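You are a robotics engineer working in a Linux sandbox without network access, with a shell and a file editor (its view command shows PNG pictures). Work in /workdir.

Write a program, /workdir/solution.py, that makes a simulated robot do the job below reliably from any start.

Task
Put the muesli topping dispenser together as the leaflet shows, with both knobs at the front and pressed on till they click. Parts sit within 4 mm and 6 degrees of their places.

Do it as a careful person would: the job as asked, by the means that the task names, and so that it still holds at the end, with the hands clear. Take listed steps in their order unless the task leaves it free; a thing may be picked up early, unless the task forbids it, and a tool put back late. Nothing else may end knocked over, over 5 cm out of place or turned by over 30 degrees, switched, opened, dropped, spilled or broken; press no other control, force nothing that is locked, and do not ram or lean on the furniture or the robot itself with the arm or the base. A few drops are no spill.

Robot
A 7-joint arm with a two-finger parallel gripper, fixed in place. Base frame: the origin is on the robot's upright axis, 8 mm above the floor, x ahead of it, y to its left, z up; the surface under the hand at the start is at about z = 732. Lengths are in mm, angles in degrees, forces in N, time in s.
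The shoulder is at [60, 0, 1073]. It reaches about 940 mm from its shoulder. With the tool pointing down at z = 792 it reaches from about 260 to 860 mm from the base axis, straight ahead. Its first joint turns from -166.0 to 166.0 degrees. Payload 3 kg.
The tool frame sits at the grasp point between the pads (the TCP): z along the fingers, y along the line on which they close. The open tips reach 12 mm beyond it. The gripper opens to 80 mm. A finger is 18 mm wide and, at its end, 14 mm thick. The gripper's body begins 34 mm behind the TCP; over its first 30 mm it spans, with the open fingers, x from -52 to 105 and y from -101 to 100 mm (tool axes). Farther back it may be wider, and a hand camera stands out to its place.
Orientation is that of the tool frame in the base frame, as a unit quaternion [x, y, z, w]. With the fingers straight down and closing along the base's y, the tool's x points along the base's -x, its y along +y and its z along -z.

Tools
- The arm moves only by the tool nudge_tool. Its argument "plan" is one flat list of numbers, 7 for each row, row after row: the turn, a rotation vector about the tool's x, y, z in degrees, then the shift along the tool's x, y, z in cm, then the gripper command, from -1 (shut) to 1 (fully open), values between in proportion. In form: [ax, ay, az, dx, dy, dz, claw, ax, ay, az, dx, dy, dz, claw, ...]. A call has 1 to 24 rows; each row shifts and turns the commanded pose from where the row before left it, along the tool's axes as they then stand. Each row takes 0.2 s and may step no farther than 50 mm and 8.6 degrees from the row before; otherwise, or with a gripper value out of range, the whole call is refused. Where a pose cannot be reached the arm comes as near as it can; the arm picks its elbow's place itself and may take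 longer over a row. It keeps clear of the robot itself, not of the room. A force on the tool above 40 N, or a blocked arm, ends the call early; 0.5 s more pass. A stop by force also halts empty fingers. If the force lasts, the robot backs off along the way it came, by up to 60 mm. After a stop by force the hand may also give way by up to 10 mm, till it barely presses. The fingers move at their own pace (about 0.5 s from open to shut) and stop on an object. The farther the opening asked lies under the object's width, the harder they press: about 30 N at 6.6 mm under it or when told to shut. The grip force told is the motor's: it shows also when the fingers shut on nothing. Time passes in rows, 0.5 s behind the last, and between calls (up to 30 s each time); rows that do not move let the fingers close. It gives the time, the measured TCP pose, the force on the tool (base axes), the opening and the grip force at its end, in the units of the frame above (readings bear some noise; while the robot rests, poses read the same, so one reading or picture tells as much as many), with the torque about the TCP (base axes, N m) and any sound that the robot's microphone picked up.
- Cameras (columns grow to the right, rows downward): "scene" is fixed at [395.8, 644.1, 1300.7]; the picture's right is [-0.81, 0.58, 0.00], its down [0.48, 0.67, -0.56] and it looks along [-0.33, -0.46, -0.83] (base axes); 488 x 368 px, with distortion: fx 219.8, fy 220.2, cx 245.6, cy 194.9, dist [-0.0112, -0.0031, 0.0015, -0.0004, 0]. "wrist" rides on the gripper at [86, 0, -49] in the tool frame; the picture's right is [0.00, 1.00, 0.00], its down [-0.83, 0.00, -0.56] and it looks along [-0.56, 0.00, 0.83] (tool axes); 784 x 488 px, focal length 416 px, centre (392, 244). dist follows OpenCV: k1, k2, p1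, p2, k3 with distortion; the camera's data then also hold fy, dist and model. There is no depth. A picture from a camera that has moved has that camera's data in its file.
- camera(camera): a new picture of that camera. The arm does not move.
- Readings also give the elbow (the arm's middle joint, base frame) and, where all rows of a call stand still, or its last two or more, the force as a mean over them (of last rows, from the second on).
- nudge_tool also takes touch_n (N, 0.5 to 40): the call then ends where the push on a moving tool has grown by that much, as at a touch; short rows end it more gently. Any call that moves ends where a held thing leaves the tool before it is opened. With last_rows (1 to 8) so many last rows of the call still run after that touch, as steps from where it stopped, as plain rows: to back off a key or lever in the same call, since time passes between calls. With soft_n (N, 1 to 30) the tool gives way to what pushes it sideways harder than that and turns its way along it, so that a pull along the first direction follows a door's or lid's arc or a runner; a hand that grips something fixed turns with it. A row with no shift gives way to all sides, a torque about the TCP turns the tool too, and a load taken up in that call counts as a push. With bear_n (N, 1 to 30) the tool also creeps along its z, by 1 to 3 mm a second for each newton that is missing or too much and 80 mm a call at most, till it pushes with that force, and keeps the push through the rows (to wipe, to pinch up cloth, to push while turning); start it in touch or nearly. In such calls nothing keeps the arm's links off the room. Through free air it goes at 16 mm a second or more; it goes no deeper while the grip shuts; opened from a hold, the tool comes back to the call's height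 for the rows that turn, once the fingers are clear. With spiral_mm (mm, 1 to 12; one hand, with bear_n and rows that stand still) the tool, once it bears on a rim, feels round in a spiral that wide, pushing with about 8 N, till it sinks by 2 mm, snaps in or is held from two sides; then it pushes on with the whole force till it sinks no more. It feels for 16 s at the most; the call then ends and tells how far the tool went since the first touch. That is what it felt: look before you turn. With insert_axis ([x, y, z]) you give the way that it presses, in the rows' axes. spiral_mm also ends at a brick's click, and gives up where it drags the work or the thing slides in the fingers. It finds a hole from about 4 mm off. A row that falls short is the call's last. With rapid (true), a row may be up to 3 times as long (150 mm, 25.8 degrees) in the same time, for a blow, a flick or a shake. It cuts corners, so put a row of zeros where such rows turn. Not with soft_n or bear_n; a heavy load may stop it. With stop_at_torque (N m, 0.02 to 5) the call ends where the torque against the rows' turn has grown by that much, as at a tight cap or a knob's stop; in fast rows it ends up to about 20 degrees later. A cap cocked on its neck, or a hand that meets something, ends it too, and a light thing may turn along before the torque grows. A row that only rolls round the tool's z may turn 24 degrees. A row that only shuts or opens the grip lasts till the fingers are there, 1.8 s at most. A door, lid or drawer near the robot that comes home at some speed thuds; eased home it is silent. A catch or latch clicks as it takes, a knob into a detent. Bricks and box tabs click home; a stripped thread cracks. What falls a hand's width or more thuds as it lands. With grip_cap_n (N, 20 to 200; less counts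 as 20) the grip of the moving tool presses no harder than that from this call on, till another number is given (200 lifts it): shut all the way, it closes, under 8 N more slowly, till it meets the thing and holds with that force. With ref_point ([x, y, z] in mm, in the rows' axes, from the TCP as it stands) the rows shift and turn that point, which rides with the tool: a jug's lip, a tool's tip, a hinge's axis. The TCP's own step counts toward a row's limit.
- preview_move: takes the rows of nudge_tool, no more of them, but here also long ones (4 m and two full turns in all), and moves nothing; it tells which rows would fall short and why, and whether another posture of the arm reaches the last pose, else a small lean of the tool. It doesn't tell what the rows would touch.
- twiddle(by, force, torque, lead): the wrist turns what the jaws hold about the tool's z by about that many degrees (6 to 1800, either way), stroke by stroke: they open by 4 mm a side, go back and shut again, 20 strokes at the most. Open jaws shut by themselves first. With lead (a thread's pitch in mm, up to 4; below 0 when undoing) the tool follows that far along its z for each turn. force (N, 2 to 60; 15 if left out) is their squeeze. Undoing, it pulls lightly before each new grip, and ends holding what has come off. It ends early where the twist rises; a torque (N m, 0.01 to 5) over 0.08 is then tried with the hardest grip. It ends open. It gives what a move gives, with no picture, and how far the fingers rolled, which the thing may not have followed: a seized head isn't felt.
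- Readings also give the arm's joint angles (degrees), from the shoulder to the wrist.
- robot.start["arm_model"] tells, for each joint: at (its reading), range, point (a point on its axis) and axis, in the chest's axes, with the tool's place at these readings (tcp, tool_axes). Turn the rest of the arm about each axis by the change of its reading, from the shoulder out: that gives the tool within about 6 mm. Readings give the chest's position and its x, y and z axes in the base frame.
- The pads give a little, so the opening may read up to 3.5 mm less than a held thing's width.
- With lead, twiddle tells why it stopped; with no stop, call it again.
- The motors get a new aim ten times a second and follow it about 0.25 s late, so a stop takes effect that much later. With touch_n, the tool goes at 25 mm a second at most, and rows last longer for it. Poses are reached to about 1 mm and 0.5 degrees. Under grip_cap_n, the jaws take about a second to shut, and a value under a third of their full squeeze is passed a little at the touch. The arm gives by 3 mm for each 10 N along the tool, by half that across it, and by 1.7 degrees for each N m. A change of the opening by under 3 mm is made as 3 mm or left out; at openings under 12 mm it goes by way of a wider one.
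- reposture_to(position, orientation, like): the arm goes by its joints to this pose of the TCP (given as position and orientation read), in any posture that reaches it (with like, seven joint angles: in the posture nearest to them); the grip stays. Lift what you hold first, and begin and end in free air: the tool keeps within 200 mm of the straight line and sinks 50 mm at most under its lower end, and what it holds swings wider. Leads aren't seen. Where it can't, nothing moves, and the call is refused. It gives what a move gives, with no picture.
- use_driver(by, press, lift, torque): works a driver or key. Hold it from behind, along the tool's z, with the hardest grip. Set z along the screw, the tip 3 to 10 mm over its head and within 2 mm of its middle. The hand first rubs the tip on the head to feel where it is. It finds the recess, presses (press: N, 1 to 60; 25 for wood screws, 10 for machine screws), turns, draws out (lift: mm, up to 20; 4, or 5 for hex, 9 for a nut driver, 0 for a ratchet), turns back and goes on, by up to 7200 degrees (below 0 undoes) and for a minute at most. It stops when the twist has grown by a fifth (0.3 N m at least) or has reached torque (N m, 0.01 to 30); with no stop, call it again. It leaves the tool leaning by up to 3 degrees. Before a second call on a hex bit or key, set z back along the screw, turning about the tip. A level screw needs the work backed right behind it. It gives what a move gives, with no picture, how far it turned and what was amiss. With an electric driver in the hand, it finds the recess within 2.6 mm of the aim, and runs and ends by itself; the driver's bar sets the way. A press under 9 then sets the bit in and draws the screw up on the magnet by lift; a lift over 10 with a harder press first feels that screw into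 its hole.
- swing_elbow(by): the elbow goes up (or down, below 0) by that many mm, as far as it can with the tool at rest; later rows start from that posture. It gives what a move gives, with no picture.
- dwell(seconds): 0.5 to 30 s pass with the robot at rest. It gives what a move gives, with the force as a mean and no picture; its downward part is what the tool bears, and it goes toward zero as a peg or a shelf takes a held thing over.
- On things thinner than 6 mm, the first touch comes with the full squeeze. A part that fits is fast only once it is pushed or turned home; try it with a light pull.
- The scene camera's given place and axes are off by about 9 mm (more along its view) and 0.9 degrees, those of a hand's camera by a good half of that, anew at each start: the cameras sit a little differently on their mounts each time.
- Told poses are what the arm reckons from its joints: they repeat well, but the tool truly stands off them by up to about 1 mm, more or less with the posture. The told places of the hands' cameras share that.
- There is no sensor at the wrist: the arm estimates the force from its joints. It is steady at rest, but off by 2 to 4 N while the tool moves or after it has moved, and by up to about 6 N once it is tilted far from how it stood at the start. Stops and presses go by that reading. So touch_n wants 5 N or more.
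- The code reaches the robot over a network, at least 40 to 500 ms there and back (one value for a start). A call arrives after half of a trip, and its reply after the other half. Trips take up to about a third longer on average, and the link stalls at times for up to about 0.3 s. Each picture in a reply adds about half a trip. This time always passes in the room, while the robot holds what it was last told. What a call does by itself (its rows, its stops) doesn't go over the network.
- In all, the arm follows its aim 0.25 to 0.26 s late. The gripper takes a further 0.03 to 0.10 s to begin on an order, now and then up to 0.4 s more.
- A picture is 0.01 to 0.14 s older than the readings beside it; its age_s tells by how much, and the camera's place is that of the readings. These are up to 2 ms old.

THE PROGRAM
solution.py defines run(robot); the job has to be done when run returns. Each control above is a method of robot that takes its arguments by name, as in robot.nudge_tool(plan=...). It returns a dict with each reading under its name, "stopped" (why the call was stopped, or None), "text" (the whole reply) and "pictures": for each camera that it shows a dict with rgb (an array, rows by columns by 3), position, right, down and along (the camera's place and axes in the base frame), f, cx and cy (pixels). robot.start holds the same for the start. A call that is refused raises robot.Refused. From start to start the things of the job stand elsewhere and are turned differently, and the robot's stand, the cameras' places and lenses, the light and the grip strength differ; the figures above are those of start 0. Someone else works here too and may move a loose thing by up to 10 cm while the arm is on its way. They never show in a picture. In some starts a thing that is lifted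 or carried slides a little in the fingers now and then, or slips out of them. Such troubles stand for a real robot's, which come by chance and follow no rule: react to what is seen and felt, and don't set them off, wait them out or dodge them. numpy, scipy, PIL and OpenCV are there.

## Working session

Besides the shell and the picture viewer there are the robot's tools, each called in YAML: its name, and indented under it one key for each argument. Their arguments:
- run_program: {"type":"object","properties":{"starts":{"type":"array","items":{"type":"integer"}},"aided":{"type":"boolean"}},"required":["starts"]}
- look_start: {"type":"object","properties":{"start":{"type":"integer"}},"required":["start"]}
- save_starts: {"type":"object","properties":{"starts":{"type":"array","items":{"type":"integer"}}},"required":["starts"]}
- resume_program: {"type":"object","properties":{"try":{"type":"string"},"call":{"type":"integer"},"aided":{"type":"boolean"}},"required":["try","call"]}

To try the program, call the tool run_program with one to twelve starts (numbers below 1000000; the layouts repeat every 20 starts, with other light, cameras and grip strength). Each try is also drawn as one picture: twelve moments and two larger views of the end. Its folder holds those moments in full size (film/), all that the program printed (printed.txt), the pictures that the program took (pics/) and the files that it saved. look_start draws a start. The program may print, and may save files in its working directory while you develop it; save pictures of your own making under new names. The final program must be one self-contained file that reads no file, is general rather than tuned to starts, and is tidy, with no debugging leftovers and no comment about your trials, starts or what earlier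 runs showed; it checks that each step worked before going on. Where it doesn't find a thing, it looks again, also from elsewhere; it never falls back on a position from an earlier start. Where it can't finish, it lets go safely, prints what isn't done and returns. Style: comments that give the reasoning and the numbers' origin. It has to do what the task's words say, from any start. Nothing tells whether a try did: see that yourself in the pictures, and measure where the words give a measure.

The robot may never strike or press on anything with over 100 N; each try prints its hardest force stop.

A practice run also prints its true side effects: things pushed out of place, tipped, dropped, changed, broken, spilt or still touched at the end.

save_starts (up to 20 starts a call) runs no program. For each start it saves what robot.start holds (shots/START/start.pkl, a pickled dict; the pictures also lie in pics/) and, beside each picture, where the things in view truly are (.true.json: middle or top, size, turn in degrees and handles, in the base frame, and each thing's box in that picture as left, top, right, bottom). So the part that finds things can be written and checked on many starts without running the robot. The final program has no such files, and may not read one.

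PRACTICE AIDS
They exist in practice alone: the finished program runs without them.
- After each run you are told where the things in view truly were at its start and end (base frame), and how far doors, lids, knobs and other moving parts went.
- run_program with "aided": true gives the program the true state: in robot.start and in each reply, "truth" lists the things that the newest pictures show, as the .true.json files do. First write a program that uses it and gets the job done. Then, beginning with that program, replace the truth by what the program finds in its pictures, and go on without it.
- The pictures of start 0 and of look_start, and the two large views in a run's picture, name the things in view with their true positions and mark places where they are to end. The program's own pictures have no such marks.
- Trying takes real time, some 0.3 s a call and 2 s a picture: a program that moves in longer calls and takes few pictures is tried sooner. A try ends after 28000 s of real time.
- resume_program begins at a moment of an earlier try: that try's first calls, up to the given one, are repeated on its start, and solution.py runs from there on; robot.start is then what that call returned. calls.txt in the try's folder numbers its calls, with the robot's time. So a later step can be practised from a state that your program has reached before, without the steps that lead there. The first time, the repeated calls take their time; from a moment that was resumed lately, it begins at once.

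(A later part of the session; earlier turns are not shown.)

View /tmp/a.png

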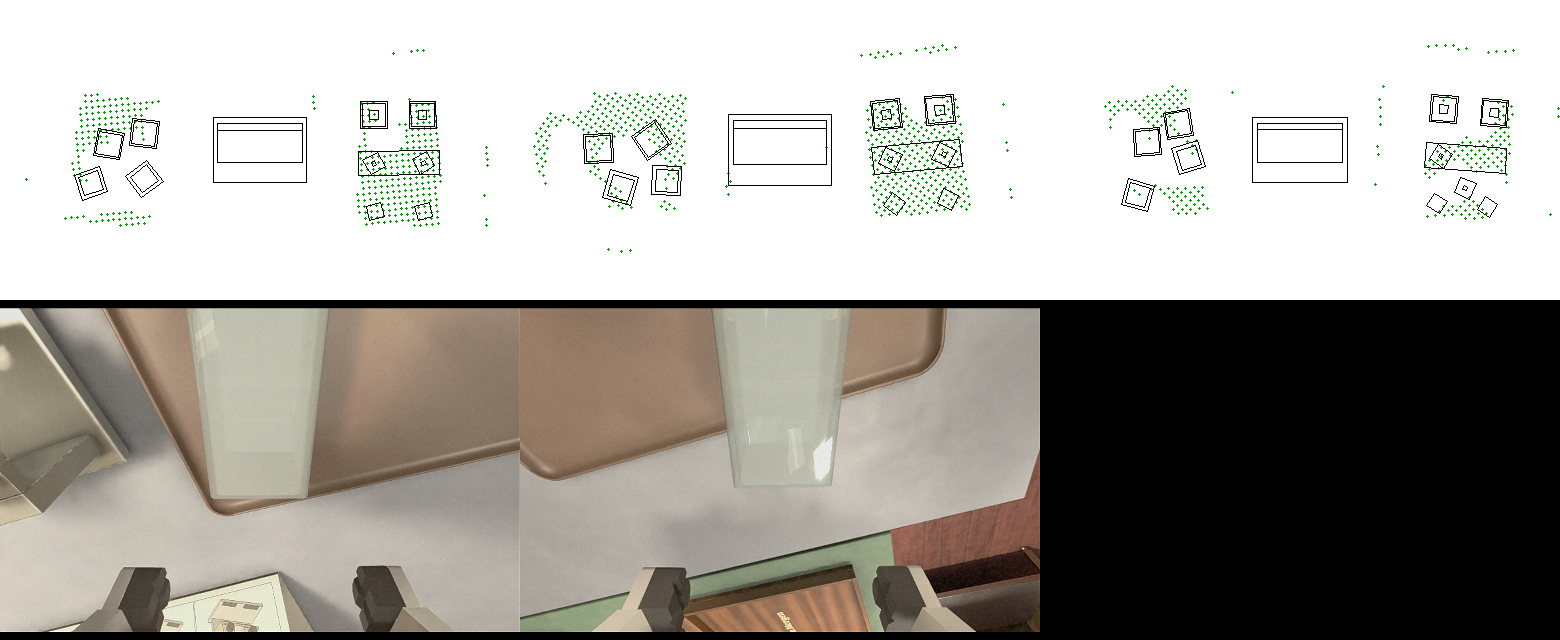

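```bash
cd /workdir && wc -l src/*.py && cat src/10_geometry.py src/20_shape.py
```

```text
  130 src/10_geometry.py
  225 src/20_shape.py
  299 src/30_vision.py
  255 src/40_scene.py
  251 src/50_arm.py
  230 src/55_grasp.py
  450 src/60_job.py
 1840 total
import copy
import itertools
from functools import cached_property

import cv2
import numpy as np
from scipy.ndimage import maximum_filter
from scipy.spatial.transform import Rotation

# ---------------------------------------------------------------- geometry

EX, EY, UP = np.eye(3)


def unit(v):
    v = np.asarray(v, float)
    return v / np.maximum(np.linalg.norm(v, axis=-1, keepdims=True), 1e-9)


def turn(rotvec):
    """Rotation matrix of a rotation vector in degrees."""
    return Rotation.from_rotvec(rotvec, degrees=True).as_matrix()


def rotvec_of(R):
    return Rotation.from_matrix(R).as_rotvec(degrees=True)


def apart(a, b):
    """The distance between points as seen from above."""
    return np.linalg.norm(np.asarray(a)[..., :2] - np.asarray(b)[..., :2], axis=-1)


def heading(v):
    return float(np.degrees(np.arctan2(v[1], v[0])))


def wrap(angle, period=360.0):
    return (angle + period / 2) % period - period / 2


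def angle_between(a, b):
    return float(np.degrees(np.arccos(np.clip(unit(a) @ unit(b), -1, 1))))


def spread_directions(count):
    """Unit vectors spread evenly over the sphere along a golden-angle spiral, from the top down."""
    z, angle = 1 - (2 * np.arange(count) + 1) / count, np.arange(count) * np.pi * (3 - 5 ** 0.5)
    return np.array([np.sqrt(1 - z ** 2) * np.cos(angle), np.sqrt(1 - z ** 2) * np.sin(angle), z]).T


class Pose:
    """A rigid transform. `a @ b` chains two, calling one maps points."""

    def __init__(self, p=(0, 0, 0), R=None):
        self.p = np.array(p, float)
        self.R = np.eye(3) if R is None else np.array(R, float)

    def __matmul__(self, other):
        return Pose(self.p + self.R @ other.p, self.R @ other.R)

    def __call__(self, points):
        return np.asarray(points, float) @ self.R.T + self.p

    def inv(self):
        return Pose(-self.p @ self.R, self.R.T)

    def moved(self, shift):
        return Pose(self.p + shift, self.R)

    def rolled(self, angle):
        """Turned about its own z."""
        return Pose(self.p, self.R @ turn(angle * UP))

    def gap(self, other):
        return float(np.linalg.norm(self.p - other.p))

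    def angle_to(self, other):
        return float(np.degrees(np.arccos(np.clip((np.sum(self.R * other.R) - 1) / 2, -1, 1))))


class Boxes:
    """Oriented boxes, one a row: centre, half sizes, axes."""

    def __init__(self, rows=()):
        self.rows = np.reshape(rows, (-1, 15)).astype(float)
        self.centres, self.halves = self.rows[:, :3], self.rows[:, 3:6]
        self.axes = self.rows[:, 6:].reshape(-1, 3, 3)

    def __add__(self, other):
        return Boxes(np.vstack([self.rows, other.rows]))

    def placed(self, pose, scale=1.0, grow=0.0):
        axes = (pose.R @ self.axes).reshape(-1, 9)
        return Boxes(np.hstack([pose(self.centres * scale), self.halves * scale + grow, axes]))

    def hide(self, points, eye):
        """Which points lie behind a box. Boxes count 0.4 mm smaller, so as not to hide their own edges."""
        start = (eye - self.centres)[:, None] @ self.axes
        ray = (points - eye) @ self.axes + 1e-9
        half = self.halves[:, None] - 0.4
        a, b = (-half - start) / ray, (half - start) / ray
        enter, leave = np.minimum(a, b).max(2), np.maximum(a, b).min(2)
        return np.any((enter < leave) & (enter < 1) & (leave > 0), axis=0)

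    def span(self, direction):
        """Least and greatest extent along a direction."""
        radii = (np.abs(direction @ self.axes) * self.halves).sum(1)
        return (self.centres @ direction - radii).min(), (self.centres @ direction + radii).max()

    def clearance(self, other):
        """The smallest gap to the other boxes, by the separating axis test; below 0 they overlap."""
        i, j = np.indices((len(self.rows), len(other.rows))).reshape(2, -1)
        A, B = self.axes[i].transpose(0, 2, 1), other.axes[j].transpose(0, 2, 1)
        tests = np.concatenate([A, B, unit(np.cross(A[:, :, None], B[:, None]).reshape(-1, 9, 3) + 1e-6)], 1)
        gaps = (np.abs(tests @ (self.centres[i] - other.centres[j])[..., None])
                - np.abs(tests @ self.axes[i]) @ self.halves[i, :, None]
                - np.abs(tests @ other.axes[j]) @ other.halves[j, :, None])
        return float(gaps.max(1).min(initial=1e3))


def box(x0, x1, y0, y1, z0, z1, yaw=0.0):
    low, high, R = np.array([x0, y0, z0]), np.array([x1, y1, z1]), turn(yaw * UP)
    return Boxes([*R @ (low + high) / 2, *np.abs(high - low) / 2, *R.ravel()])


def post(half, z0, z1):
    return box(-half, half, -half, half, z0, z1)


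# ---------------------------------------------------------------- the parts
#
# Sizes are those of the kit at scale 1, measured by fitting these edges to hand camera pictures.
# The kit as a whole is a few percent larger or smaller; that scale is measured on the stand.
# A shape's origin is the middle of its foot, and z points up when it stands on the tray.

SHELF_TOP = 78
BAY_X, BAY_Y = 52, 5  # middles of the shelf's two holes; the stand's front is its -y
HALF = 28  # half the width of chute, hopper and lid
SPOUT, COLLAR, PLUG = 22, 9, 8  # how deep chute, hopper and lid sink into what bears them
AXLE_HEIGHT = 44  # of a wheel's axis over its chute's foot: slots end at 40, the shaft's radius is 4
PADDLES = (10, 54)  # along the wheel, from the end of its short stub
KNOB_BORE = 14  # how far a knob that has clicked is on its shaft
REST_HOLE_X, REST_HOLE_FLOOR = 52, 6  # the two holes in the wheels' wooden rest


class Shape:
    """The edges that a camera can see on a thing, boxes that block the view, and a hull to stay out of.

    An edge sample is a row: point, direction, radius, tolerance. A radius other than 0 marks the
    outline of a cylinder, which lies that far beside the axis whatever the viewpoint.
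    """

    def __init__(self, height, period, hull, spacing):
        self.height = height
        self.period = period  # it looks the same again after this turn about z
        self.hull = hull
        self.spacing = spacing
        self.edges = np.zeros((0, 8))
        self.solid = Boxes()

    def line(self, a, b, radius=0.0, tolerance=0.3):
        a, b = np.array(a, float), np.array(b, float)
        n = max(1, round(np.linalg.norm(b - a) / self.spacing))
        rows = [[*(a + (b - a) * (i + 0.5) / n), *unit(b - a), radius, tolerance] for i in range(n)]
        self.edges = np.vstack([self.edges, rows])

    def rect(self, x0, x1, y0, y1, z, corner=0.0):
        for y in (y0, y1):
            self.line((x0 + corner, y, z), (x1 - corner, y, z))
        for x in (x0, x1):
            self.line((x, y0 + corner, z), (x, y1 - corner, z))

    def square(self, half, z, corner=0.0):
        self.rect(-half, half, -half, half, z, corner)

    def circle(self, radius, z, x=0.0):
        angles = np.linspace(0, 2 * np.pi, max(8, round(2 * np.pi * radius / self.spacing)), endpoint=False)
        rows = [[x + radius * c, radius * s, z, -s, c, 0, 0, 0.3] for c, s in zip(np.cos(angles), np.sin(angles))]
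        self.edges = np.vstack([self.edges, rows])

    def cylinder(self, radius, z0, z1, tolerance=0.3):
        for side in (-1, 1):
            self.line((0, 0, z0), (0, 0, z1), side * radius, tolerance)
        for yaw in (0, 45, 90, 135):  # four slabs make up the inscribed octagon
            self.solid += box(-0.92 * radius, 0.92 * radius, -0.38 * radius, 0.38 * radius, z0, z1, yaw)


def stand_shape():
    plate, wall = box(-99, 99, -68.7, 68.7, 0, 11.7), box(-90, 90, 42, 56, 0, 77.5)
    shape = Shape(SHELF_TOP, 360, plate + wall + box(-90, 90, -27, 56, 70, SHELF_TOP), spacing=7)
    under, top, hole = 70.3, 77.5, 21.55  # the shelf's edges are bevelled
    shape.rect(-99, 99, -68.7, 68.7, 11.7)
    shape.solid += plate + wall + box(hole - BAY_X, BAY_X - hole, -26.8, 56, under, top)
    shape.solid += box(-90, 90, -26.8, BAY_Y - hole, under, top) + box(-90, 90, BAY_Y + hole, 56, under, top)
    for z in (under, top):
        shape.rect(-90, 90, -26.8, 56, z)
    for side in (-1, 1):
        x = side * BAY_X
        shape.rect(x - 33.7, x + 33.7, -65.5, -46.1, 13.1)  # the label, which marks the front
        shape.solid += box(x + side * hole, side * 90, -26.8, 56, under, top)
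        for z in (under, top):
            shape.rect(x - hole, x + hole, BAY_Y - hole, BAY_Y + hole, z)
    return shape


def chute_shape():
    shape = Shape(72, 180, post(HALF, SPOUT, 72) + post(21, 0, SPOUT), spacing=5)
    inner, slot, mouth, floor = 24.4, 4.75, 10, 25.4
    shape.square(HALF, SPOUT)
    shape.square(17.3, floor, corner=2)
    for half in (12.7, 16.1):  # the spout tapers to this mouth
        shape.square(half, 0, corner=2)
    shape.solid += post(HALF, SPOUT, floor) + post(19, 8, SPOUT) + post(16, 0, 8)
    for a in (-1, 1):
        shape.solid += box(a * inner, a * HALF, -HALF, HALF, SPOUT, 72)
        shape.solid += box(-HALF, HALF, a * inner, a * HALF, SPOUT, 40)
        for face in (inner, HALF):
            shape.line((a * face, -face, 72), (a * face, face, 72))
            shape.line((-slot, a * face, 40), (slot, a * face, 40))
    for a, b in itertools.product((-1, 1), repeat=2):  # the four halves of the slotted walls
        shape.line((b * HALF, a * HALF, SPOUT), (b * HALF, a * HALF, 72))
        shape.solid += box(b * slot, b * HALF, a * inner, a * HALF, SPOUT, 67)
        shape.solid += box(b * mouth, b * HALF, a * inner, a * HALF, SPOUT, 72)
        for face in (inner, HALF):
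            shape.line((b * slot, a * face, 40), (b * slot, a * face, 67))
            shape.line((b * slot, a * face, 67), (b * mouth, a * face, 72))
            shape.line((b * mouth, a * face, 72), (b * face, a * face, 72))
    return shape


def wheel_shape():
    low, high = PADDLES
    shape = Shape(80, 60, post(17.5, low, high) + post(4, 0, 80), spacing=4)
    for ends in ((1, low), (high, 79)):  # the shaft is shiny: often only its highlight shows
        shape.cylinder(4, *ends, tolerance=1.8)
    shape.circle(2.8, 80)
    shape.circle(7, high + 0.4)  # the hub
    shape.solid += post(5.5, low, high)
    for yaw in range(0, 360, 60):
        R = turn(yaw * UP)
        shape.solid += box(0, 17.2, -1.35, 1.35, low, high, yaw)
        for face in (-1.35, 1.35):
            shape.line(R @ (17.2, face, low), R @ (17.2, face, high))
            for z in PADDLES:
                shape.line(R @ (8, face, z), R @ (17.2, face, z))
    return shape


def knob_shape():
    shape = Shape(22, 30, post(15.5, 0, 22), spacing=2.5)
    shape.cylinder(15.2, 0, 20)
    shape.circle(15.2, 0)
    shape.circle(15.1, 20)
    shape.circle(13, 22)  # the face is chamfered
    shape.circle(4.7, 0)  # the bore
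    return shape


def hopper_shape():
    shape = Shape(114, 90, post(HALF, COLLAR, 114) + post(24, 0, COLLAR), spacing=5)
    inner = 24.9
    for half, z in ((HALF, 114), (inner, 114), (HALF, 14.8), (HALF, COLLAR), (22.2, 0), (19.8, 0)):
        shape.square(half, z, corner=4)
    for a, b, side in itertools.product((-1, 1), repeat=3):  # outlines of the rounded corners
        shape.line((a * inner, b * inner, COLLAR), (a * inner, b * inner, 114), side * (HALF - inner))
    shape.solid += post(22.2, 0, COLLAR)
    for yaw in (0, 90):
        shape.solid += box(-inner, inner, -HALF, HALF, COLLAR, 114, yaw)
    return shape


def lid_shape():
    shape = Shape(30, 90, post(HALF, PLUG, 12) + post(24.5, 0, PLUG) + post(9, 12, 30), spacing=3)
    for yaw, side in itertools.product(range(0, 360, 90), (-1, 1)):  # outlines of the rounded brim
        R = turn(yaw * UP)
        shape.line(R @ (26.5, -26, 9.8), R @ (26.5, 26, 9.8), side * 1.6)
    shape.square(23, 0, corner=3)
    shape.solid += post(26.5, 7.5, 12.3) + post(23, 0, PLUG)
    shape.cylinder(9, 12, 28)
    for radius, z in ((9, 12), (9, 28.1), (7, 30)):  # the button
        shape.circle(radius, z)
    return shape


def rest_shape():
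    """The wooden block that the wheels stand in."""
    shape = Shape(16, 180, box(-85, 85, -26, 26, 0, 16), spacing=7)
    shape.solid = shape.hull
    shape.rect(-85, 85, -26, 26, 16)
    for side in (-1, 1):
        shape.circle(5, 16, side * REST_HOLE_X)
    return shape


def pads_shape():
    """The faces that the fully open fingers turn to the camera, in the tool frame."""
    shape = Shape(0, 360, Boxes(), spacing=1)
    for side in (-1, 1):
        for y in (49.45, 54.3):  # the black pad's back and the finger's back
            shape.line((9, side * y, -5), (9, side * y, 8))
        shape.line((9, side * 41, 9.6), (9, side * 52, 9.6))
        shape.line((9, side * 41.5, -5.5), (9, side * 48, -5.5))
    return shape


SHAPES = {"stand": stand_shape(), "chute": chute_shape(), "wheel": wheel_shape(), "knob": knob_shape(),
          "hopper": hopper_shape(), "lid": lid_shape(), "rest": rest_shape(), "pads": pads_shape()}


class Thing:
    def __init__(self, kind, pose, scale):
        self.kind, self.shape, self.pose, self.scale = kind, SHAPES[kind], pose, scale

    def at(self, pose):
        return Thing(self.kind, pose, self.scale)

    def point(self, x, y, z):
        return self.pose(np.array([x, y, z]) * self.scale)

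    @property
    def middle(self):
        return self.point(0, 0, self.shape.height / 2)

    @property
    def hull(self):
        return self.shape.hull.placed(self.pose, self.scale)

    @property
    def solid(self):
        return self.shape.solid.placed(self.pose, self.scale)

    def outline(self, eye, which=slice(None)):
        """Where its edge samples lie as seen from `eye`, and their directions."""
        edges = self.shape.edges[which]
        points, directions = self.pose(edges[:, :3] * self.scale), edges[:, 3:6] @ self.pose.R.T
        if edges[:, 6].any():
            points = points + edges[:, 6:7] * self.scale * unit(np.cross(directions, points - eye))
        return points, directions


def fingers(width):
    """The fingers in the tool frame: 18 x 14 mm at the tip, thickening to 21 x 27 mm at the root."""
    boxes = Boxes()
    for z0, z1, thick, wide in ((-8, 12, 15, 18), (-20, -8, 22, 21), (-36, -20, 27, 21)):
        for side in (-1, 1):
            boxes += box(-wide / 2, wide / 2, side * width / 2, side * (width / 2 + thick), z0, z1)
    return boxes


# The gripper's slim body, the camera and the block opposite it, and the wrist, measured in side views.
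HAND = (box(-27, 27, -103, 103, -130, -34) + box(-53, 106, -23, 23, -64, -44) + box(-57, 117, -23, 23, -110, -64)
        + box(-58, 58, -104, 104, -200, -108))
```

```bash
cd /workdir && cat src/30_vision.py
```

```text
# ---------------------------------------------------------------- pictures

# The hand camera's told place on the tool; its axes are the picture's right, down and along.
TOLD_MOUNT = Pose((86.4, 0.2, -48.4), turn(-34.25 * EY) @ turn(90 * UP))
# Pictures bear out 0.6 to 0.9 of the edges of a thing that is there, and up to 0.4 by chance.
FOUND, STILL_THERE, CHANCE, GONE = 0.55, 0.45, 0.4, 0.3
HEADINGS = 12  # level edges are sorted by their heading into this many classes


class View:
    """One picture of the hand camera, with its colour gradients."""

    def __init__(self, picture, tool, mount, blockers):
        self.tool, self.mount, self.camera = tool, mount, tool @ mount
        self.blockers = blockers.placed(tool, grow=2.0)  # the fingers and what they hold
        self.f = picture["f"]
        self.centre = np.array([picture["cx"], picture["cy"]]) - 0.5
        # In logarithms an edge is as strong in shadow as in light; the 40 keeps the grain of
        # the darkest areas from counting as edges.
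        self.colour = cv2.GaussianBlur(np.log(np.asarray(picture["rgb"], np.float32) + 40), (0, 0), 0.6)
        self.size = np.array(self.colour.shape[1::-1])
        self.gx = cv2.Sobel(self.colour, -1, 1, 0, scale=1 / 8)
        self.gy = cv2.Sobel(self.colour, -1, 0, 1, scale=1 / 8)
        # Most of a picture is plain surface, so the median gradient measures the grain.
        self.grain = max(0.003, float(np.median(np.linalg.norm(self.gx[::3, ::3], axis=2))))

    def project(self, points, camera=None):
        camera = camera or self.camera
        q = (points - camera.p) @ camera.R
        return q[..., :2] / np.maximum(q[..., 2:], 1.0) * self.f + self.centre

    def inside(self, uv, margin=3):
        return np.all((uv > margin) & (uv < self.size - 1 - margin), axis=-1)

    def strength(self, gradient):
        """0 for grain, 1 for a sure edge, however strong."""
        return gradient ** 2 / (gradient ** 2 + (3 * self.grain) ** 2)

    def visible(self, thing, others):
        """Which of a thing's edge samples this picture can show."""
        eye = self.camera.p
        points, directions = thing.outline(eye)
        end_on = np.abs((unit(points - eye) * directions).sum(1)) > 0.97
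        hidden = (thing.solid + others + self.blockers).hide(points, eye)
        return self.inside(self.project(points)) & ~end_on & ~hidden

    def edges_near(self, thing, which, reach, camera=None):
        """Looks across each edge sample, `reach` px to both sides.

        Returns the samples' pixels and normals, and the offsets and strengths of the edges met.
        """
        camera = camera or self.camera
        points, directions = thing.outline(camera.p, which)
        uv = self.project(points, camera)
        tangent = unit(self.project(points + directions, camera) - uv)
        normal = tangent[:, ::-1] * (1, -1)
        steps = np.arange(-reach - 1, reach + 2)
        line = uv[:, None] + steps[:, None] * normal[:, None]
        gx = gy = 0
        for side in (-1.5, 0, 1.5):  # averaging along the edge lifts faint ones out of the grain
            at = (line + side * tangent[:, None]).astype(np.float32)
            gx = gx + cv2.remap(self.gx, at, None, cv2.INTER_LINEAR) / 3
            gy = gy + cv2.remap(self.gy, at, None, cv2.INTER_LINEAR) / 3
        nx, ny = normal[:, :1, None], normal[:, 1:, None]
        across = np.linalg.norm(gx * nx + gy * ny, axis=2)
        along = np.linalg.norm(gx * ny - gy * nx, axis=2)[:, 1:-1]
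        left, mid, right = across[:, :-2], across[:, 1:-1], across[:, 2:]
        peak = (mid > left) & (mid >= right) & (along < 0.35 * mid)
        offset = steps[1:-1] + 0.5 * (right - left) / np.maximum(2 * mid - left - right, 1e-9) * peak
        return uv, normal, offset, peak * self.strength(mid)

    @cached_property
    def green(self):
        """For each pixel, 0 to 1. The wheels' green is 30 % and more over their red and blue."""
        red, green, blue = self.colour.transpose(2, 0, 1)
        return np.clip((green - np.maximum(red, blue)) / 0.12, 0, 1)

    @cached_property
    def features(self):
        """For each pixel and class of headings, 0 to 255: is there such an edge nearby, taken as level."""
        xx, xy, yy = (cv2.GaussianBlur(np.einsum("ijk,ijk->ij", a, b), (0, 0), 0.9)
                      for a, b in ((self.gx, self.gx), (self.gx, self.gy), (self.gy, self.gy)))
        strength = self.strength(np.sqrt(np.hypot(xx - yy, 2 * xy)))
        angle = np.arctan2(2 * xy, xx - yy) / 2
        nx, ny = np.cos(angle), np.sin(angle)
        v, u = np.indices(angle.shape)
        nz = -(nx * (u - self.centre[0]) + ny * (v - self.centre[1])) / self.f
        plane = np.dstack([nx, ny, nz]) @ self.camera.R.T  # normal of the plane through eye and edge
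        runs = np.round(np.degrees(np.arctan2(plane[..., 0], -plane[..., 1]))).astype(int) % 180
        misfit = wrap(np.arange(180)[:, None] - np.arange(HEADINGS) * 180 / HEADINGS, 180)
        shares = (255 * np.exp(-(misfit / 15) ** 4)).astype(np.float32)
        edges = cv2.dilate((shares[runs] * strength[..., None]).astype(np.uint8), np.ones((3, 3)))
        return cv2.blur(edges, (3, 3))

    def novel_edges(self, known):
        """The features against their surroundings, so that print and grain count for nothing, less known things."""
        edges = cv2.blur(cv2.dilate(self.features, np.ones((3, 3))), (5, 5))
        old, solids = np.zeros_like(edges), sum((thing.solid for thing in known), Boxes())
        for thing in known:
            points, directions = thing.outline(self.camera.p, self.visible(thing, solids))
            u, v = np.rint(self.project(points)).astype(int).T
            old[v, u, heading_class(points - self.camera.p, directions)] = 1
        return (edges.astype(np.int16) - cv2.blur(edges, (31, 31))) // 3 * (cv2.dilate(old, np.ones((11, 11))) == 0)


def support(thing, views, others=Boxes()):
    """The share of a thing's visible edges that the pictures bear out, and how many samples that rests on."""
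    found = [np.zeros(0)]
    for view in views:
        which = view.visible(thing, others)
        if which.any():
            offset, strength = view.edges_near(thing, which, 4)[2:]
            tolerance = 0.8 + thing.shape.edges[which, 7:] * view.f / np.linalg.norm(thing.middle - view.camera.p)
            found.append((strength * np.exp(-0.5 * (offset / tolerance) ** 2)).max(1))
    found = np.concatenate(found)
    return float(found.sum() / (len(found) + 2)), len(found)


def evidence(thing, views, others):
    """The length of edge borne out beyond chance. Of two look-alikes this favours the one that explains more."""
    share, count = support(thing, views, others)
    return (share - CHANCE) * count * thing.shape.spacing


def greenness(wheel, views, others):
    """How green the pictures are where the wheel's paddles should be, 0 to 1; NaN if those are hidden."""
    grid = itertools.product((-8, 0, 8), (-8, 0, 8), np.linspace(PADDLES[0] + 5, PADDLES[1] - 5, 6))
    points, green = wheel.pose(np.array(list(grid)) * wheel.scale), []
    for view in views:
        uv = view.project(points)
        hidden = (others.placed(Pose(), grow=1.5) + view.blockers).hide(points, view.camera.p)
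        u, v = np.rint(uv[view.inside(uv) & ~hidden]).astype(int).T
        green.extend(view.green[v, u])
    return np.mean(green) if len(green) >= 8 else np.nan


def fit(thing, views, others, shift=(0, 0, 0), tilt=(0, 0, 0), size=0.0, mount=(0, 0), frame=None):
    """Moves a thing's edges onto those in the pictures.

    shift (mm), tilt (degrees) along and about the axes of `frame`, size (a share) and mount (mm,
    degrees of the camera on the tool) tell how unsure each is; 0 holds it fixed.
    Returns the fitted thing and the correction of the camera's mount, in the tool frame.
    """
    frame = frame or Pose(thing.middle)
    spread = np.array([*shift, *tilt, size, *np.repeat(mount, 3)], float)
    basis = np.diag(spread)[spread > 0]
    local = frame.inv() @ thing.pose

    def state(x):
        d = x @ basis
        pose = frame @ Pose(d[:3], turn(d[3:6])) @ local
        return Thing(thing.kind, pose, thing.scale * (1 + d[6])), Pose(d[7:10], turn(d[10:]))

    def measure(x, reach):
        """The edges near the samples, and by how many px each unknown moves the samples across them."""
        (now, *varied), errors = zip(*[state(x + dx) for dx in 0.01 * np.eye(len(x) + 1, len(x), -1)])
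        rows = [(np.zeros((1, len(x))), *np.zeros((2, 1, 2 * reach + 1)))]
        for view in views:
            which = view.visible(now, others)
            if which.any():
                camera, *cameras = [view.tool @ error @ view.mount for error in errors]
                uv, normal, offset, strength = view.edges_near(now, which, reach, camera)
                moved = np.array([view.project(t.outline(c.p, which)[0], c) for t, c in zip(varied, cameras)])
                rows.append((((moved - uv) * normal).sum(2).T / 0.01, offset, strength))
        return [np.vstack(column) for column in zip(*rows)]

    # Parallel edges make many false minima, so two rounds of random search come first.
    x, rng = np.zeros(len(basis)), np.random.default_rng(0)
    doubt = np.linalg.norm(measure(x, 1)[0], axis=1).mean()  # in px
    for width in (1.0, 0.35):
        reach, blur = int(np.clip(3 * width * doubt, 6, 70)), max(1.2, 0.2 * width * doubt)
        J, _, strength = measure(x, reach)
        J, strength = J[::1 + len(J) // 250], strength[::1 + len(J) // 250]
        steps = np.arange(2 * reach + 1)
        near = (strength[:, None] * np.exp(-0.5 * ((steps[:, None] - steps) / blur) ** 2)).max(2)
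        near[:, [0, -1]] = 0
        trials = rng.normal(0, width, (2500, len(x))) * np.linspace(0, 2, 2500)[:, None] ** 0.5
        index = np.clip(np.rint(trials @ J.T).astype(int) + reach, 0, 2 * reach)
        scores = near[np.arange(len(J)), index].mean(1) - 0.004 * ((x + trials) ** 2).sum(1)
        x = x + trials[scores.argmax()]
    for tolerances in ((3.0, 2.2, 1.6), (1.6, 1.2, 1.0, 1.0)):
        J, offset, strength = measure(x, 6)
        dx, rows = np.zeros(len(x)), np.arange(len(J))
        for tolerance in tolerances:
            weights = strength * np.exp(-0.5 * ((offset - (J @ dx)[:, None]) / tolerance) ** 2)
            best = weights.argmax(1)
            weighted = J.T * weights[rows, best] / tolerance ** 2
            dx = np.linalg.solve(weighted @ J + np.eye(len(x)), weighted @ offset[rows, best] - x)
        x = x + dx
    return state(x)


def tumble(thing, views, others):
    """The best fit among the attitudes near a guess: end for end, on its next side, or leaning on something."""
    body = Pose(thing.shape.hull.centres[0] * thing.scale)
    leans = np.random.default_rng(0).normal(0, 9, (10, 3))
    best = (evidence(thing, views, others), thing)
    for rotvec in (*leans[:5], 180 * EX, 180 * EY, 90 * UP, *leans[5:], 180 * EX, 0 * UP):
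        guess = thing.at(best[1].pose @ body @ Pose(R=turn(rotvec)) @ body.inv())
        for width in (3, 1.5):
            guess = fit(guess, views, others, [width] * 3, [1.5 * width] * 3)[0]
        best = max(best, (evidence(guess, views, others), guess), key=lambda pair: pair[0])
    return best[1]


def fit_in_hand(held, view, others, downs):
    """Measures a held part. Its pose and `downs`, the ways it may have slid, are in the tool frame.

    The pads fix all but a slide along their faces and a turn about their closing line. Parallel
    edges make false matches, so the fit starts from many guesses. A move has to pay for itself
    by a better match, the more so if it isn't downwards.
    """
    roll = {"wheel": 3, "lid": 1}.get(held.kind, 0.3)

    def attempt(shift, pitch, mm, degrees):
        guess = held.at(view.tool @ Pose(shift, turn(pitch * EY)) @ held.pose)
        part = fit(guess, [view], others, (mm, 0.4, mm), (0.3, degrees, roll), frame=view.tool)[0]
        move = view.tool.inv()(part.middle) - held.middle
        astray = min(np.linalg.norm(move - max(0, move @ down) * down) for down in downs)
        return support(part, [view], others)[0] - np.minimum((np.linalg.norm(move), astray), 3) @ (0.014, 0.02), part

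    if support(held.at(view.tool @ held.pose), [view], others)[1] < 20:  # too little of it is in the picture
        return held.at(view.tool @ held.pose)
    tries = [attempt(0 * UP, 0, 0.4, 0.6), attempt(0 * UP, 0, 1.2, 3)]
    tries += [attempt(depth * down, 0, 0.8, 3) for down in downs for depth in (1.5, 3, 4.5, 6, 7.5)]
    if max(score for score, _ in tries) < 0.68:
        tries += [attempt((x, 0, z), pitch, 2, 5)
                  for x, z, pitch in itertools.product((-5, 0, 5), (0, 5), (-24, -12, 0, 12, 24))]
    return max(tries, key=lambda pair: pair[0])[1]


def heading_class(rays, directions):
    """The class of the level edges that look the same, along these rays, as edges with these directions."""
    level = directions[..., :2] * rays[:, 2:] - rays[:, :2] * directions[..., 2:]
    return np.rint(np.arctan2(level[:, 1], level[:, 0]) * (HEADINGS / np.pi)).astype(np.int8) % HEADINGS


class Space:
    """The pictures' features laid into a block of cells: a layer for each direction of an edge, and one for green.

    Only what is truly in a cell shows there in all pictures. A thing's match at all places at once
    is then a sum of shifted layers, which is quick enough to try every attitude.
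    """

    CELL = 4.0
    DIRECTIONS = spread_directions(120)[:60]

    def __init__(self, views, centre, reach, bottom, top, known=()):
        self.views, self.corner = views, np.array([centre[0] - reach, centre[1] - reach, bottom])
        self.shape = (np.array([top - bottom, 2 * reach, 2 * reach]) // self.CELL).astype(int)
        self.strides = np.array([1, self.shape[2], self.shape[2] ** 2])
        self.places = (self.corner + self.CELL * np.indices(self.shape)[::-1].reshape(3, -1).T).astype(np.float32)
        self.eye = np.mean([view.camera.p for view in views], axis=0) - (*centre[:2], bottom)  # from the centre
        self.layers = np.zeros((len(self.DIRECTIONS) + 1, len(self.places)), np.int16)
        for view in views:
            uv = view.project(self.places)
            shown = view.inside(uv)
            pixels = np.rint(uv[shown]).astype(int) @ (1, view.size[0])
            rays, novel = self.places[shown] - view.camera.p.astype(np.float32), view.novel_edges(known).ravel()
            for layer, direction in zip(self.layers, self.DIRECTIONS.astype(np.float32)):
                layer[shown] += novel[pixels * HEADINGS + heading_class(rays, direction)]
            self.layers[-1][shown] += (200 * view.green.ravel()[pixels]).astype(np.int16)

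    def match(self, model):
        """For each cell: how well 60 of the model's edge samples are borne out, with its middle shifted there."""
        points, directions = model.outline(self.eye)
        shown = np.flatnonzero((np.abs(directions @ unit(self.eye)) < 0.95) & ~model.solid.hide(points, self.eye))
        shown = shown[np.linspace(0, len(shown) - 1, 60).astype(int)]
        samples = list(zip(points[shown], np.abs(directions[shown] @ self.DIRECTIONS.T).argmax(1)))
        if model.kind == "wheel":
            samples += [(model.point(0, 0, z), -1) for z in np.linspace(PADDLES[0] + 6, PADDLES[1] - 6, 3)]
        n = len(self.places)
        score = np.zeros(n, np.int16)
        first = int(max(0, -model.solid.span(UP)[0] - 4) / self.CELL) * self.strides[2]  # not under the table
        for point, layer in samples:
            shift = int(np.rint(point / self.CELL) @ self.strides)
            start, end = max(first, -shift), n - max(0, shift)
            score[start:end] += self.layers[layer, start + shift:end + shift]
        return score

    def candidates(self, kind, scale, fallen=False):
        """Things of that kind, upright or in any attitude, the likeliest first."""
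        model = Thing(kind, Pose(), scale)
        best, best_pose = np.zeros((2, len(self.places)), np.int16)
        period = model.shape.period
        step = 3 if kind in ("stand", "rest") else 10  # degrees; half a step moves the outer edges by a cell
        leans = [unit(np.cross(up, UP)) * angle_between(up, UP)  # 400 of these are 10 degrees apart
                 for up in spread_directions(400) if fallen and heading(up) % 360 < period]
        poses = [Pose(R=turn(yaw * UP) @ turn(lean)) @ Pose(-model.middle)
                 for lean in (0 * UP, *leans) for yaw in range(0, 360 if lean.any() else period, step)]
        for index, pose in enumerate(poses):
            score = self.match(model.at(pose))
            best_pose[score > best] = index
            np.maximum(best, score, out=best)
        peaks = np.flatnonzero((best == maximum_filter(best.reshape(self.shape), 5).ravel()) & (best > 0))
        for cell in peaks[np.argsort(-best[peaks])[:300]]:
            yield model.at(poses[best_pose[cell]].moved(self.places[cell]))
```

```bash
cd /workdir && cat src/40_scene.py
```

```text
# ---------------------------------------------------------------- what stands where

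LEFT, RIGHT = -1, 1
# The leaflet's steps 2 to 6. Within a step the bay farther from that part's tray comes first,
# so that nothing is carried over a part just fitted.
STEPS = [("chute", RIGHT), ("chute", LEFT), ("wheel", LEFT), ("wheel", RIGHT), ("knob", LEFT), ("knob", RIGHT),
         ("hopper", RIGHT), ("hopper", LEFT), ("lid", LEFT), ("lid", RIGHT)]
KIT = {"chute": 2, "wheel": 2, "knob": 2, "hopper": 2, "lid": 2, "rest": 1}
# For each part: what bears it, and where on that its foot belongs.
SEATS = {"chute": ("stand", (BAY_X, BAY_Y, SHELF_TOP - SPOUT)),
         "wheel": ("chute", (0, np.mean(PADDLES), AXLE_HEIGHT)),
         "knob": ("wheel", (0, 0, SHAPES["wheel"].height - KNOB_BORE)),
         "hopper": ("chute", (0, 0, SHAPES["chute"].height - COLLAR)),
         "lid": ("hopper", (0, 0, SHAPES["hopper"].height - PLUG))}


class Setback(Exception):
    """A step did not work out; the job looks again and plans anew."""


def misfit(part, seat):
    """How far a part is from a seat, in mm at its middle and in degrees."""
    distance = float(np.linalg.norm(part.middle - part.at(seat).middle))
    if part.kind in ("wheel", "knob"):  # these turn freely on their axis
        return distance, angle_between(part.pose.R[:, 2], seat.R[:, 2])
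    return distance, min(part.pose.angle_to(seat.rolled(a)) for a in range(0, 360, part.shape.period))


class Scene:
    """The stand, the parts in their seats, the loose ones, and the one in the hand."""

    def __init__(self, stand):
        self.stand = stand
        self.anchor = stand.pose  # each new measurement starts from here, so that errors don't add up
        self.seated = {}  # by step
        self.loose = []
        self.held = None  # its pose is in the tool frame
        self.clicked = set()  # bays whose knob has been heard to click
        self.suspected = set()  # steps whose part one picture has failed to show
        self.doubts = []  # places where a thing has gone missing
        self.refuted = []  # things that were not there when the hand came for them
        self.leniency = 0.0  # by how much less than FOUND a search is content
        self.backdrop = []  # the first views, with all parts masked out
        self.trays = []  # their middles
        self.bare = []  # places on the table or a tray where there is room for a part

    @property
    def table(self):
        return self.stand.pose.p[2]

    def things(self):
        return [self.stand, *self.seated.values(), *self.loose]

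    def solids(self, but=None):
        return sum((t.solid for t in self.things() if t is not but), Boxes())

    def hulls(self, but=None):
        return sum((t.hull for t in self.things() if t is not but), Boxes())

    def ground(self, height):
        """The table, with a layer of that height for the trays: their floors are 4 mm high, their rims 12."""
        return post(2000, self.table - 50, self.table + height)

    def leaflet(self):
        """Room to stay out of behind the stand, where the leaflet is pitched like a tent, 260 mm high."""
        return box(-320, 320, 0, 200, 0, 280).placed(self.anchor @ Pose(190 * EY, turn(-19 * EX)))

    def missing(self, kind):
        return KIT[kind] - sum(t.kind == kind for t in [*self.things(), self.held] if t)

    def bearer(self, step):
        kind = SEATS[step[0]][0]
        return self.stand if kind == "stand" else self.seated.get((kind, step[1]))

    def seat(self, step):
        """Where a step's part belongs: on its bearer as that really sits, and square to the stand."""
        kind, bay = step
        x, y, z = SEATS[kind][1]
        R = self.stand.pose.R
        return Pose(self.bearer(step).point(bay * x, y, z), R @ turn(90 * EX) if kind in ("wheel", "knob") else R)

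    def forget(self, thing):
        self.loose = [t for t in self.loose if t is not thing]
        self.seated = {step: t for step, t in self.seated.items() if t is not thing}

    def lose(self, thing):
        self.forget(thing)
        self.doubts.append(thing.middle)

    def follow(self, thing, views, older=()):
        """Updates a thing's pose. Returns its support in the views, or NaN if it is hidden.

        Older views only add depth. A single view can be matched in several ways, so a move of
        more than a millimetre or so counts only where it fits clearly better.
        """
        others, frame = self.solids(but=thing), Pose(thing.middle, thing.pose.R)
        if support(thing, views, others)[1] < 0.15 * len(thing.shape.edges):
            return np.nan
        rise, roll = {"wheel": (0.5, 15), "knob": (1.5, 0), "stand": (0.3, 0.3)}.get(thing.kind, (0.3, 1))
        best = fit(thing, [*older, *views], others, (0.7, 0.7, rise), (0, 0, roll), frame=frame)[0]
        share = support(best, views, others)[0]
        if share < 0.7:
            rise, lean = (0.3, 0) if thing is self.stand else (3, 1.5)
            moved = fit(thing, [*older, *views], others, (3, 3, rise), (lean, lean, 2 * roll), frame=frame)[0]
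            if support(moved, views, others)[0] > share + 0.12:
                best, share = moved, support(moved, views, others)[0]
        if share >= STILL_THERE:
            thing.pose = best.pose
        return share

    def move_stand(self, pose):
        """Puts the stand there, with all its parts in their seats."""
        self.stand.pose = pose
        for step in STEPS:
            if step in self.seated and self.bearer(step):
                self.seated[step].pose = self.seat(step)

    def check_seats(self, views, older=(), final=False):
        """Measures the stand and every part on it. False if the stand itself is gone.

        A single picture can only raise a doubt; views from several sides have the final say.
        """
        last = self.stand.pose
        self.move_stand(self.anchor)
        stand_share = self.follow(self.stand, views, older)
        self.move_stand(self.stand.pose if stand_share >= STILL_THERE else last)
        if self.stand.pose.gap(self.anchor) > 2 or self.stand.pose.angle_to(self.anchor) > 1.5:
            self.anchor = self.stand.pose
        steps = [step for step in STEPS if step in self.seated]
        shares = {self.seated[step]: self.in_seat(self.seated[step], step, views, older) for step in steps}
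        shares[self.stand] = stand_share
        for step in reversed(steps):  # a part that sits right vouches for its half hidden bearer
            if step[0] != "wheel" and shares[self.seated[step]] >= FOUND:
                shares[self.bearer(step)] = 1
        if shares[self.stand] < STILL_THERE:
            return False
        for step in steps:
            part = self.seated[step]
            if final and (shares[part] < STILL_THERE or not self.bearer(step)):
                self.lose(part)
            elif shares[part] < GONE and step not in self.suspected:
                self.suspected.add(step)
                self.doubts.append(part.middle)
        return True

    def in_seat(self, part, step, views, older=()):
        """Measures a part at its seat. Returns its support, 0 if it sits askew, or NaN if it is hidden."""
        part.pose = self.seat(step)
        if part.kind == "wheel":  # the slots fix its place better than the few edges that show
            return greenness(part, views, self.solids(but=part))
        share = self.follow(part, views, older)
        if self.sits(part, step, 1.2 if len(views) == 1 else 0):  # one picture shows depth poorly
            return share
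        part.pose = self.seat(step)
        return 0

    def sits(self, part, step, leeway=0.0):
        """Stricter than the task's 4 mm and 6 degrees. A knob shares its wheel's 2.5 mm of end play."""
        distance, angle = misfit(part, self.seat(step))
        return distance - leeway < (3.6 if part.kind in ("wheel", "knob") else 2.8) and angle < 4

    def check_loose(self, view):
        """Notes loose things that are in plain view and no longer where they were."""
        for thing in list(self.loose):
            near = np.linalg.norm(thing.middle - view.camera.p) < 450
            share, count = support(thing, [view], self.solids(but=thing))
            if near and share < GONE and count > 0.3 * len(thing.shape.edges) and self.follow(thing, [view]) < GONE:
                self.lose(thing)

    def search(self, views, centre, fallen):
        """Looks for all missing parts within 230 mm of `centre`, upright or, if asked, also fallen."""
        self.search_seats(views)
        kinds = list(filter(self.missing, KIT))
        if not kinds:
            return
        space = Space(views, centre, 260, self.table, self.hulls().span(UP)[1] + 110, self.things())
        guesses = sum((self.guesses(kind, space, leaning) for kind in kinds for leaning in {False, fallen}), [])
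        while guesses:  # best first, since each find hides part of the others and takes up room
            others = self.solids()
            best = guesses.pop(int(np.argmax([evidence(guess, views, others) for guess in guesses])))
            if self.missing(best.kind) and self.credible(best, views):
                self.add(best)
                self.search_seats(views)

    def guesses(self, kind, space, fallen):
        """The five best fits that are at different places."""
        views, others, guesses = space.views, self.solids(), []
        tilt = (5, 5, 5) if fallen else (0, 0, {"wheel": 20, "knob": 0}.get(kind, 4))
        candidates = (c for c in space.candidates(kind, self.stand.scale, fallen) if self.can_rest(c, 8))
        fits = [fit(c, views, others, (3, 3, 4), tilt)[0] for c in itertools.islice(candidates, 30)]
        for guess in sorted(fits, key=lambda guess: -evidence(guess, views, others)):
            if len(guesses) < 5 and all(np.linalg.norm(guess.middle - g.middle) > 12 for g in guesses):
                guesses.append(fit(guess, views, others, (1, 1, 2), np.divide(tilt, 2))[0])
        return guesses + [tumble(guess, views, others) for guess in guesses[:3] if fallen]

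    def can_rest(self, guess, tolerance):
        """Whether a thing there would be neither inside something else nor in mid-air."""
        solids = sum((t.solid for t in self.things() if {t.kind, guess.kind} != {"wheel", "rest"}), self.ground(-2))
        return (guess.solid.clearance(solids + self.leaflet()) > -tolerance
                and guess.hull.clearance(self.hulls() + self.ground(22)) < tolerance)

    def credible(self, guess, views):
        """Well borne out, not by edges that were there all along, and in a place where it can be."""
        (share, count), (old_share, old_count) = support(guess, views, self.solids()), support(guess, self.backdrop)
        enough = 0.5 * len(guess.shape.edges)
        if guess.kind == "wheel":  # its thin paddles blur, but the colour makes up for that
            borne_out = share >= STILL_THERE and greenness(guess, views, self.solids()) > 0.7
        else:
            borne_out = share >= FOUND - self.leniency
        old = old_count > enough and old_share > 0.75 * share
        refuted = sum(t.kind == guess.kind and t.pose.gap(guess.pose) < 5 for t in self.refuted) >= 2
        return borne_out and count >= enough and not old and not refuted and self.can_rest(guess, 2)

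    def vacancies(self):
        """Empty seats that a missing part may be in. A knob counts as fitted only if it has clicked."""
        for kind, bay in STEPS:
            if (kind, bay) not in self.seated and self.bearer((kind, bay)) and self.missing(kind):
                if kind != "knob" or bay in self.clicked:
                    yield kind, bay

    def add(self, part):
        for step in self.vacancies():
            if step[0] == part.kind and self.sits(part, step):
                self.seated[step] = part.at(self.seat(step))
                return
        self.loose.append(part)

    def search_seats(self, views):
        """Finds missing parts that are in a seat after all."""
        for step in self.vacancies():
            part = Thing(step[0], self.seat(step), self.stand.scale)
            if self.in_seat(part, step, views) >= STILL_THERE:
                self.seated[step] = part

    def note_bare_places(self, views, centre):
        """Places that have no edge within 32 mm, such as a tray's rim, apart from the edges of known things.

        Only places near parts count, which rules out the floor beyond the table.
        """
        cell, n = 4, 130
        places = np.array([(*centre[:2] + cell * (np.array(ij) - n / 2), self.table) for ij in np.ndindex(n, n)])
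        known, edges, shown, inside = self.hulls().placed(Pose(), grow=6), 0, 0, 0
        for view in views:
            uv = view.project(places)
            u, v = np.clip(np.rint(uv), 0, view.size - 1).astype(int).T
            open_to_view = view.inside(uv) & ~(known + view.blockers).hide(places, view.camera.p)
            edges = edges + open_to_view * (view.features[v, u].max(1) / 255)
            shown, inside = shown + open_to_view, inside + view.inside(uv)
        taken = cv2.medianBlur(np.uint8((edges > 0.6 * shown) | (inside < 2)).reshape(n, n), 3)
        room = cv2.distanceTransform(1 - taken, cv2.DIST_L2, 5) * cell
        for place in places.reshape(n, n, 3)[::3, ::3][room[::3, ::3] > 32]:
            if any(apart(t.middle, place) < 130 for t in self.loose):
                self.bare.append(place)
```

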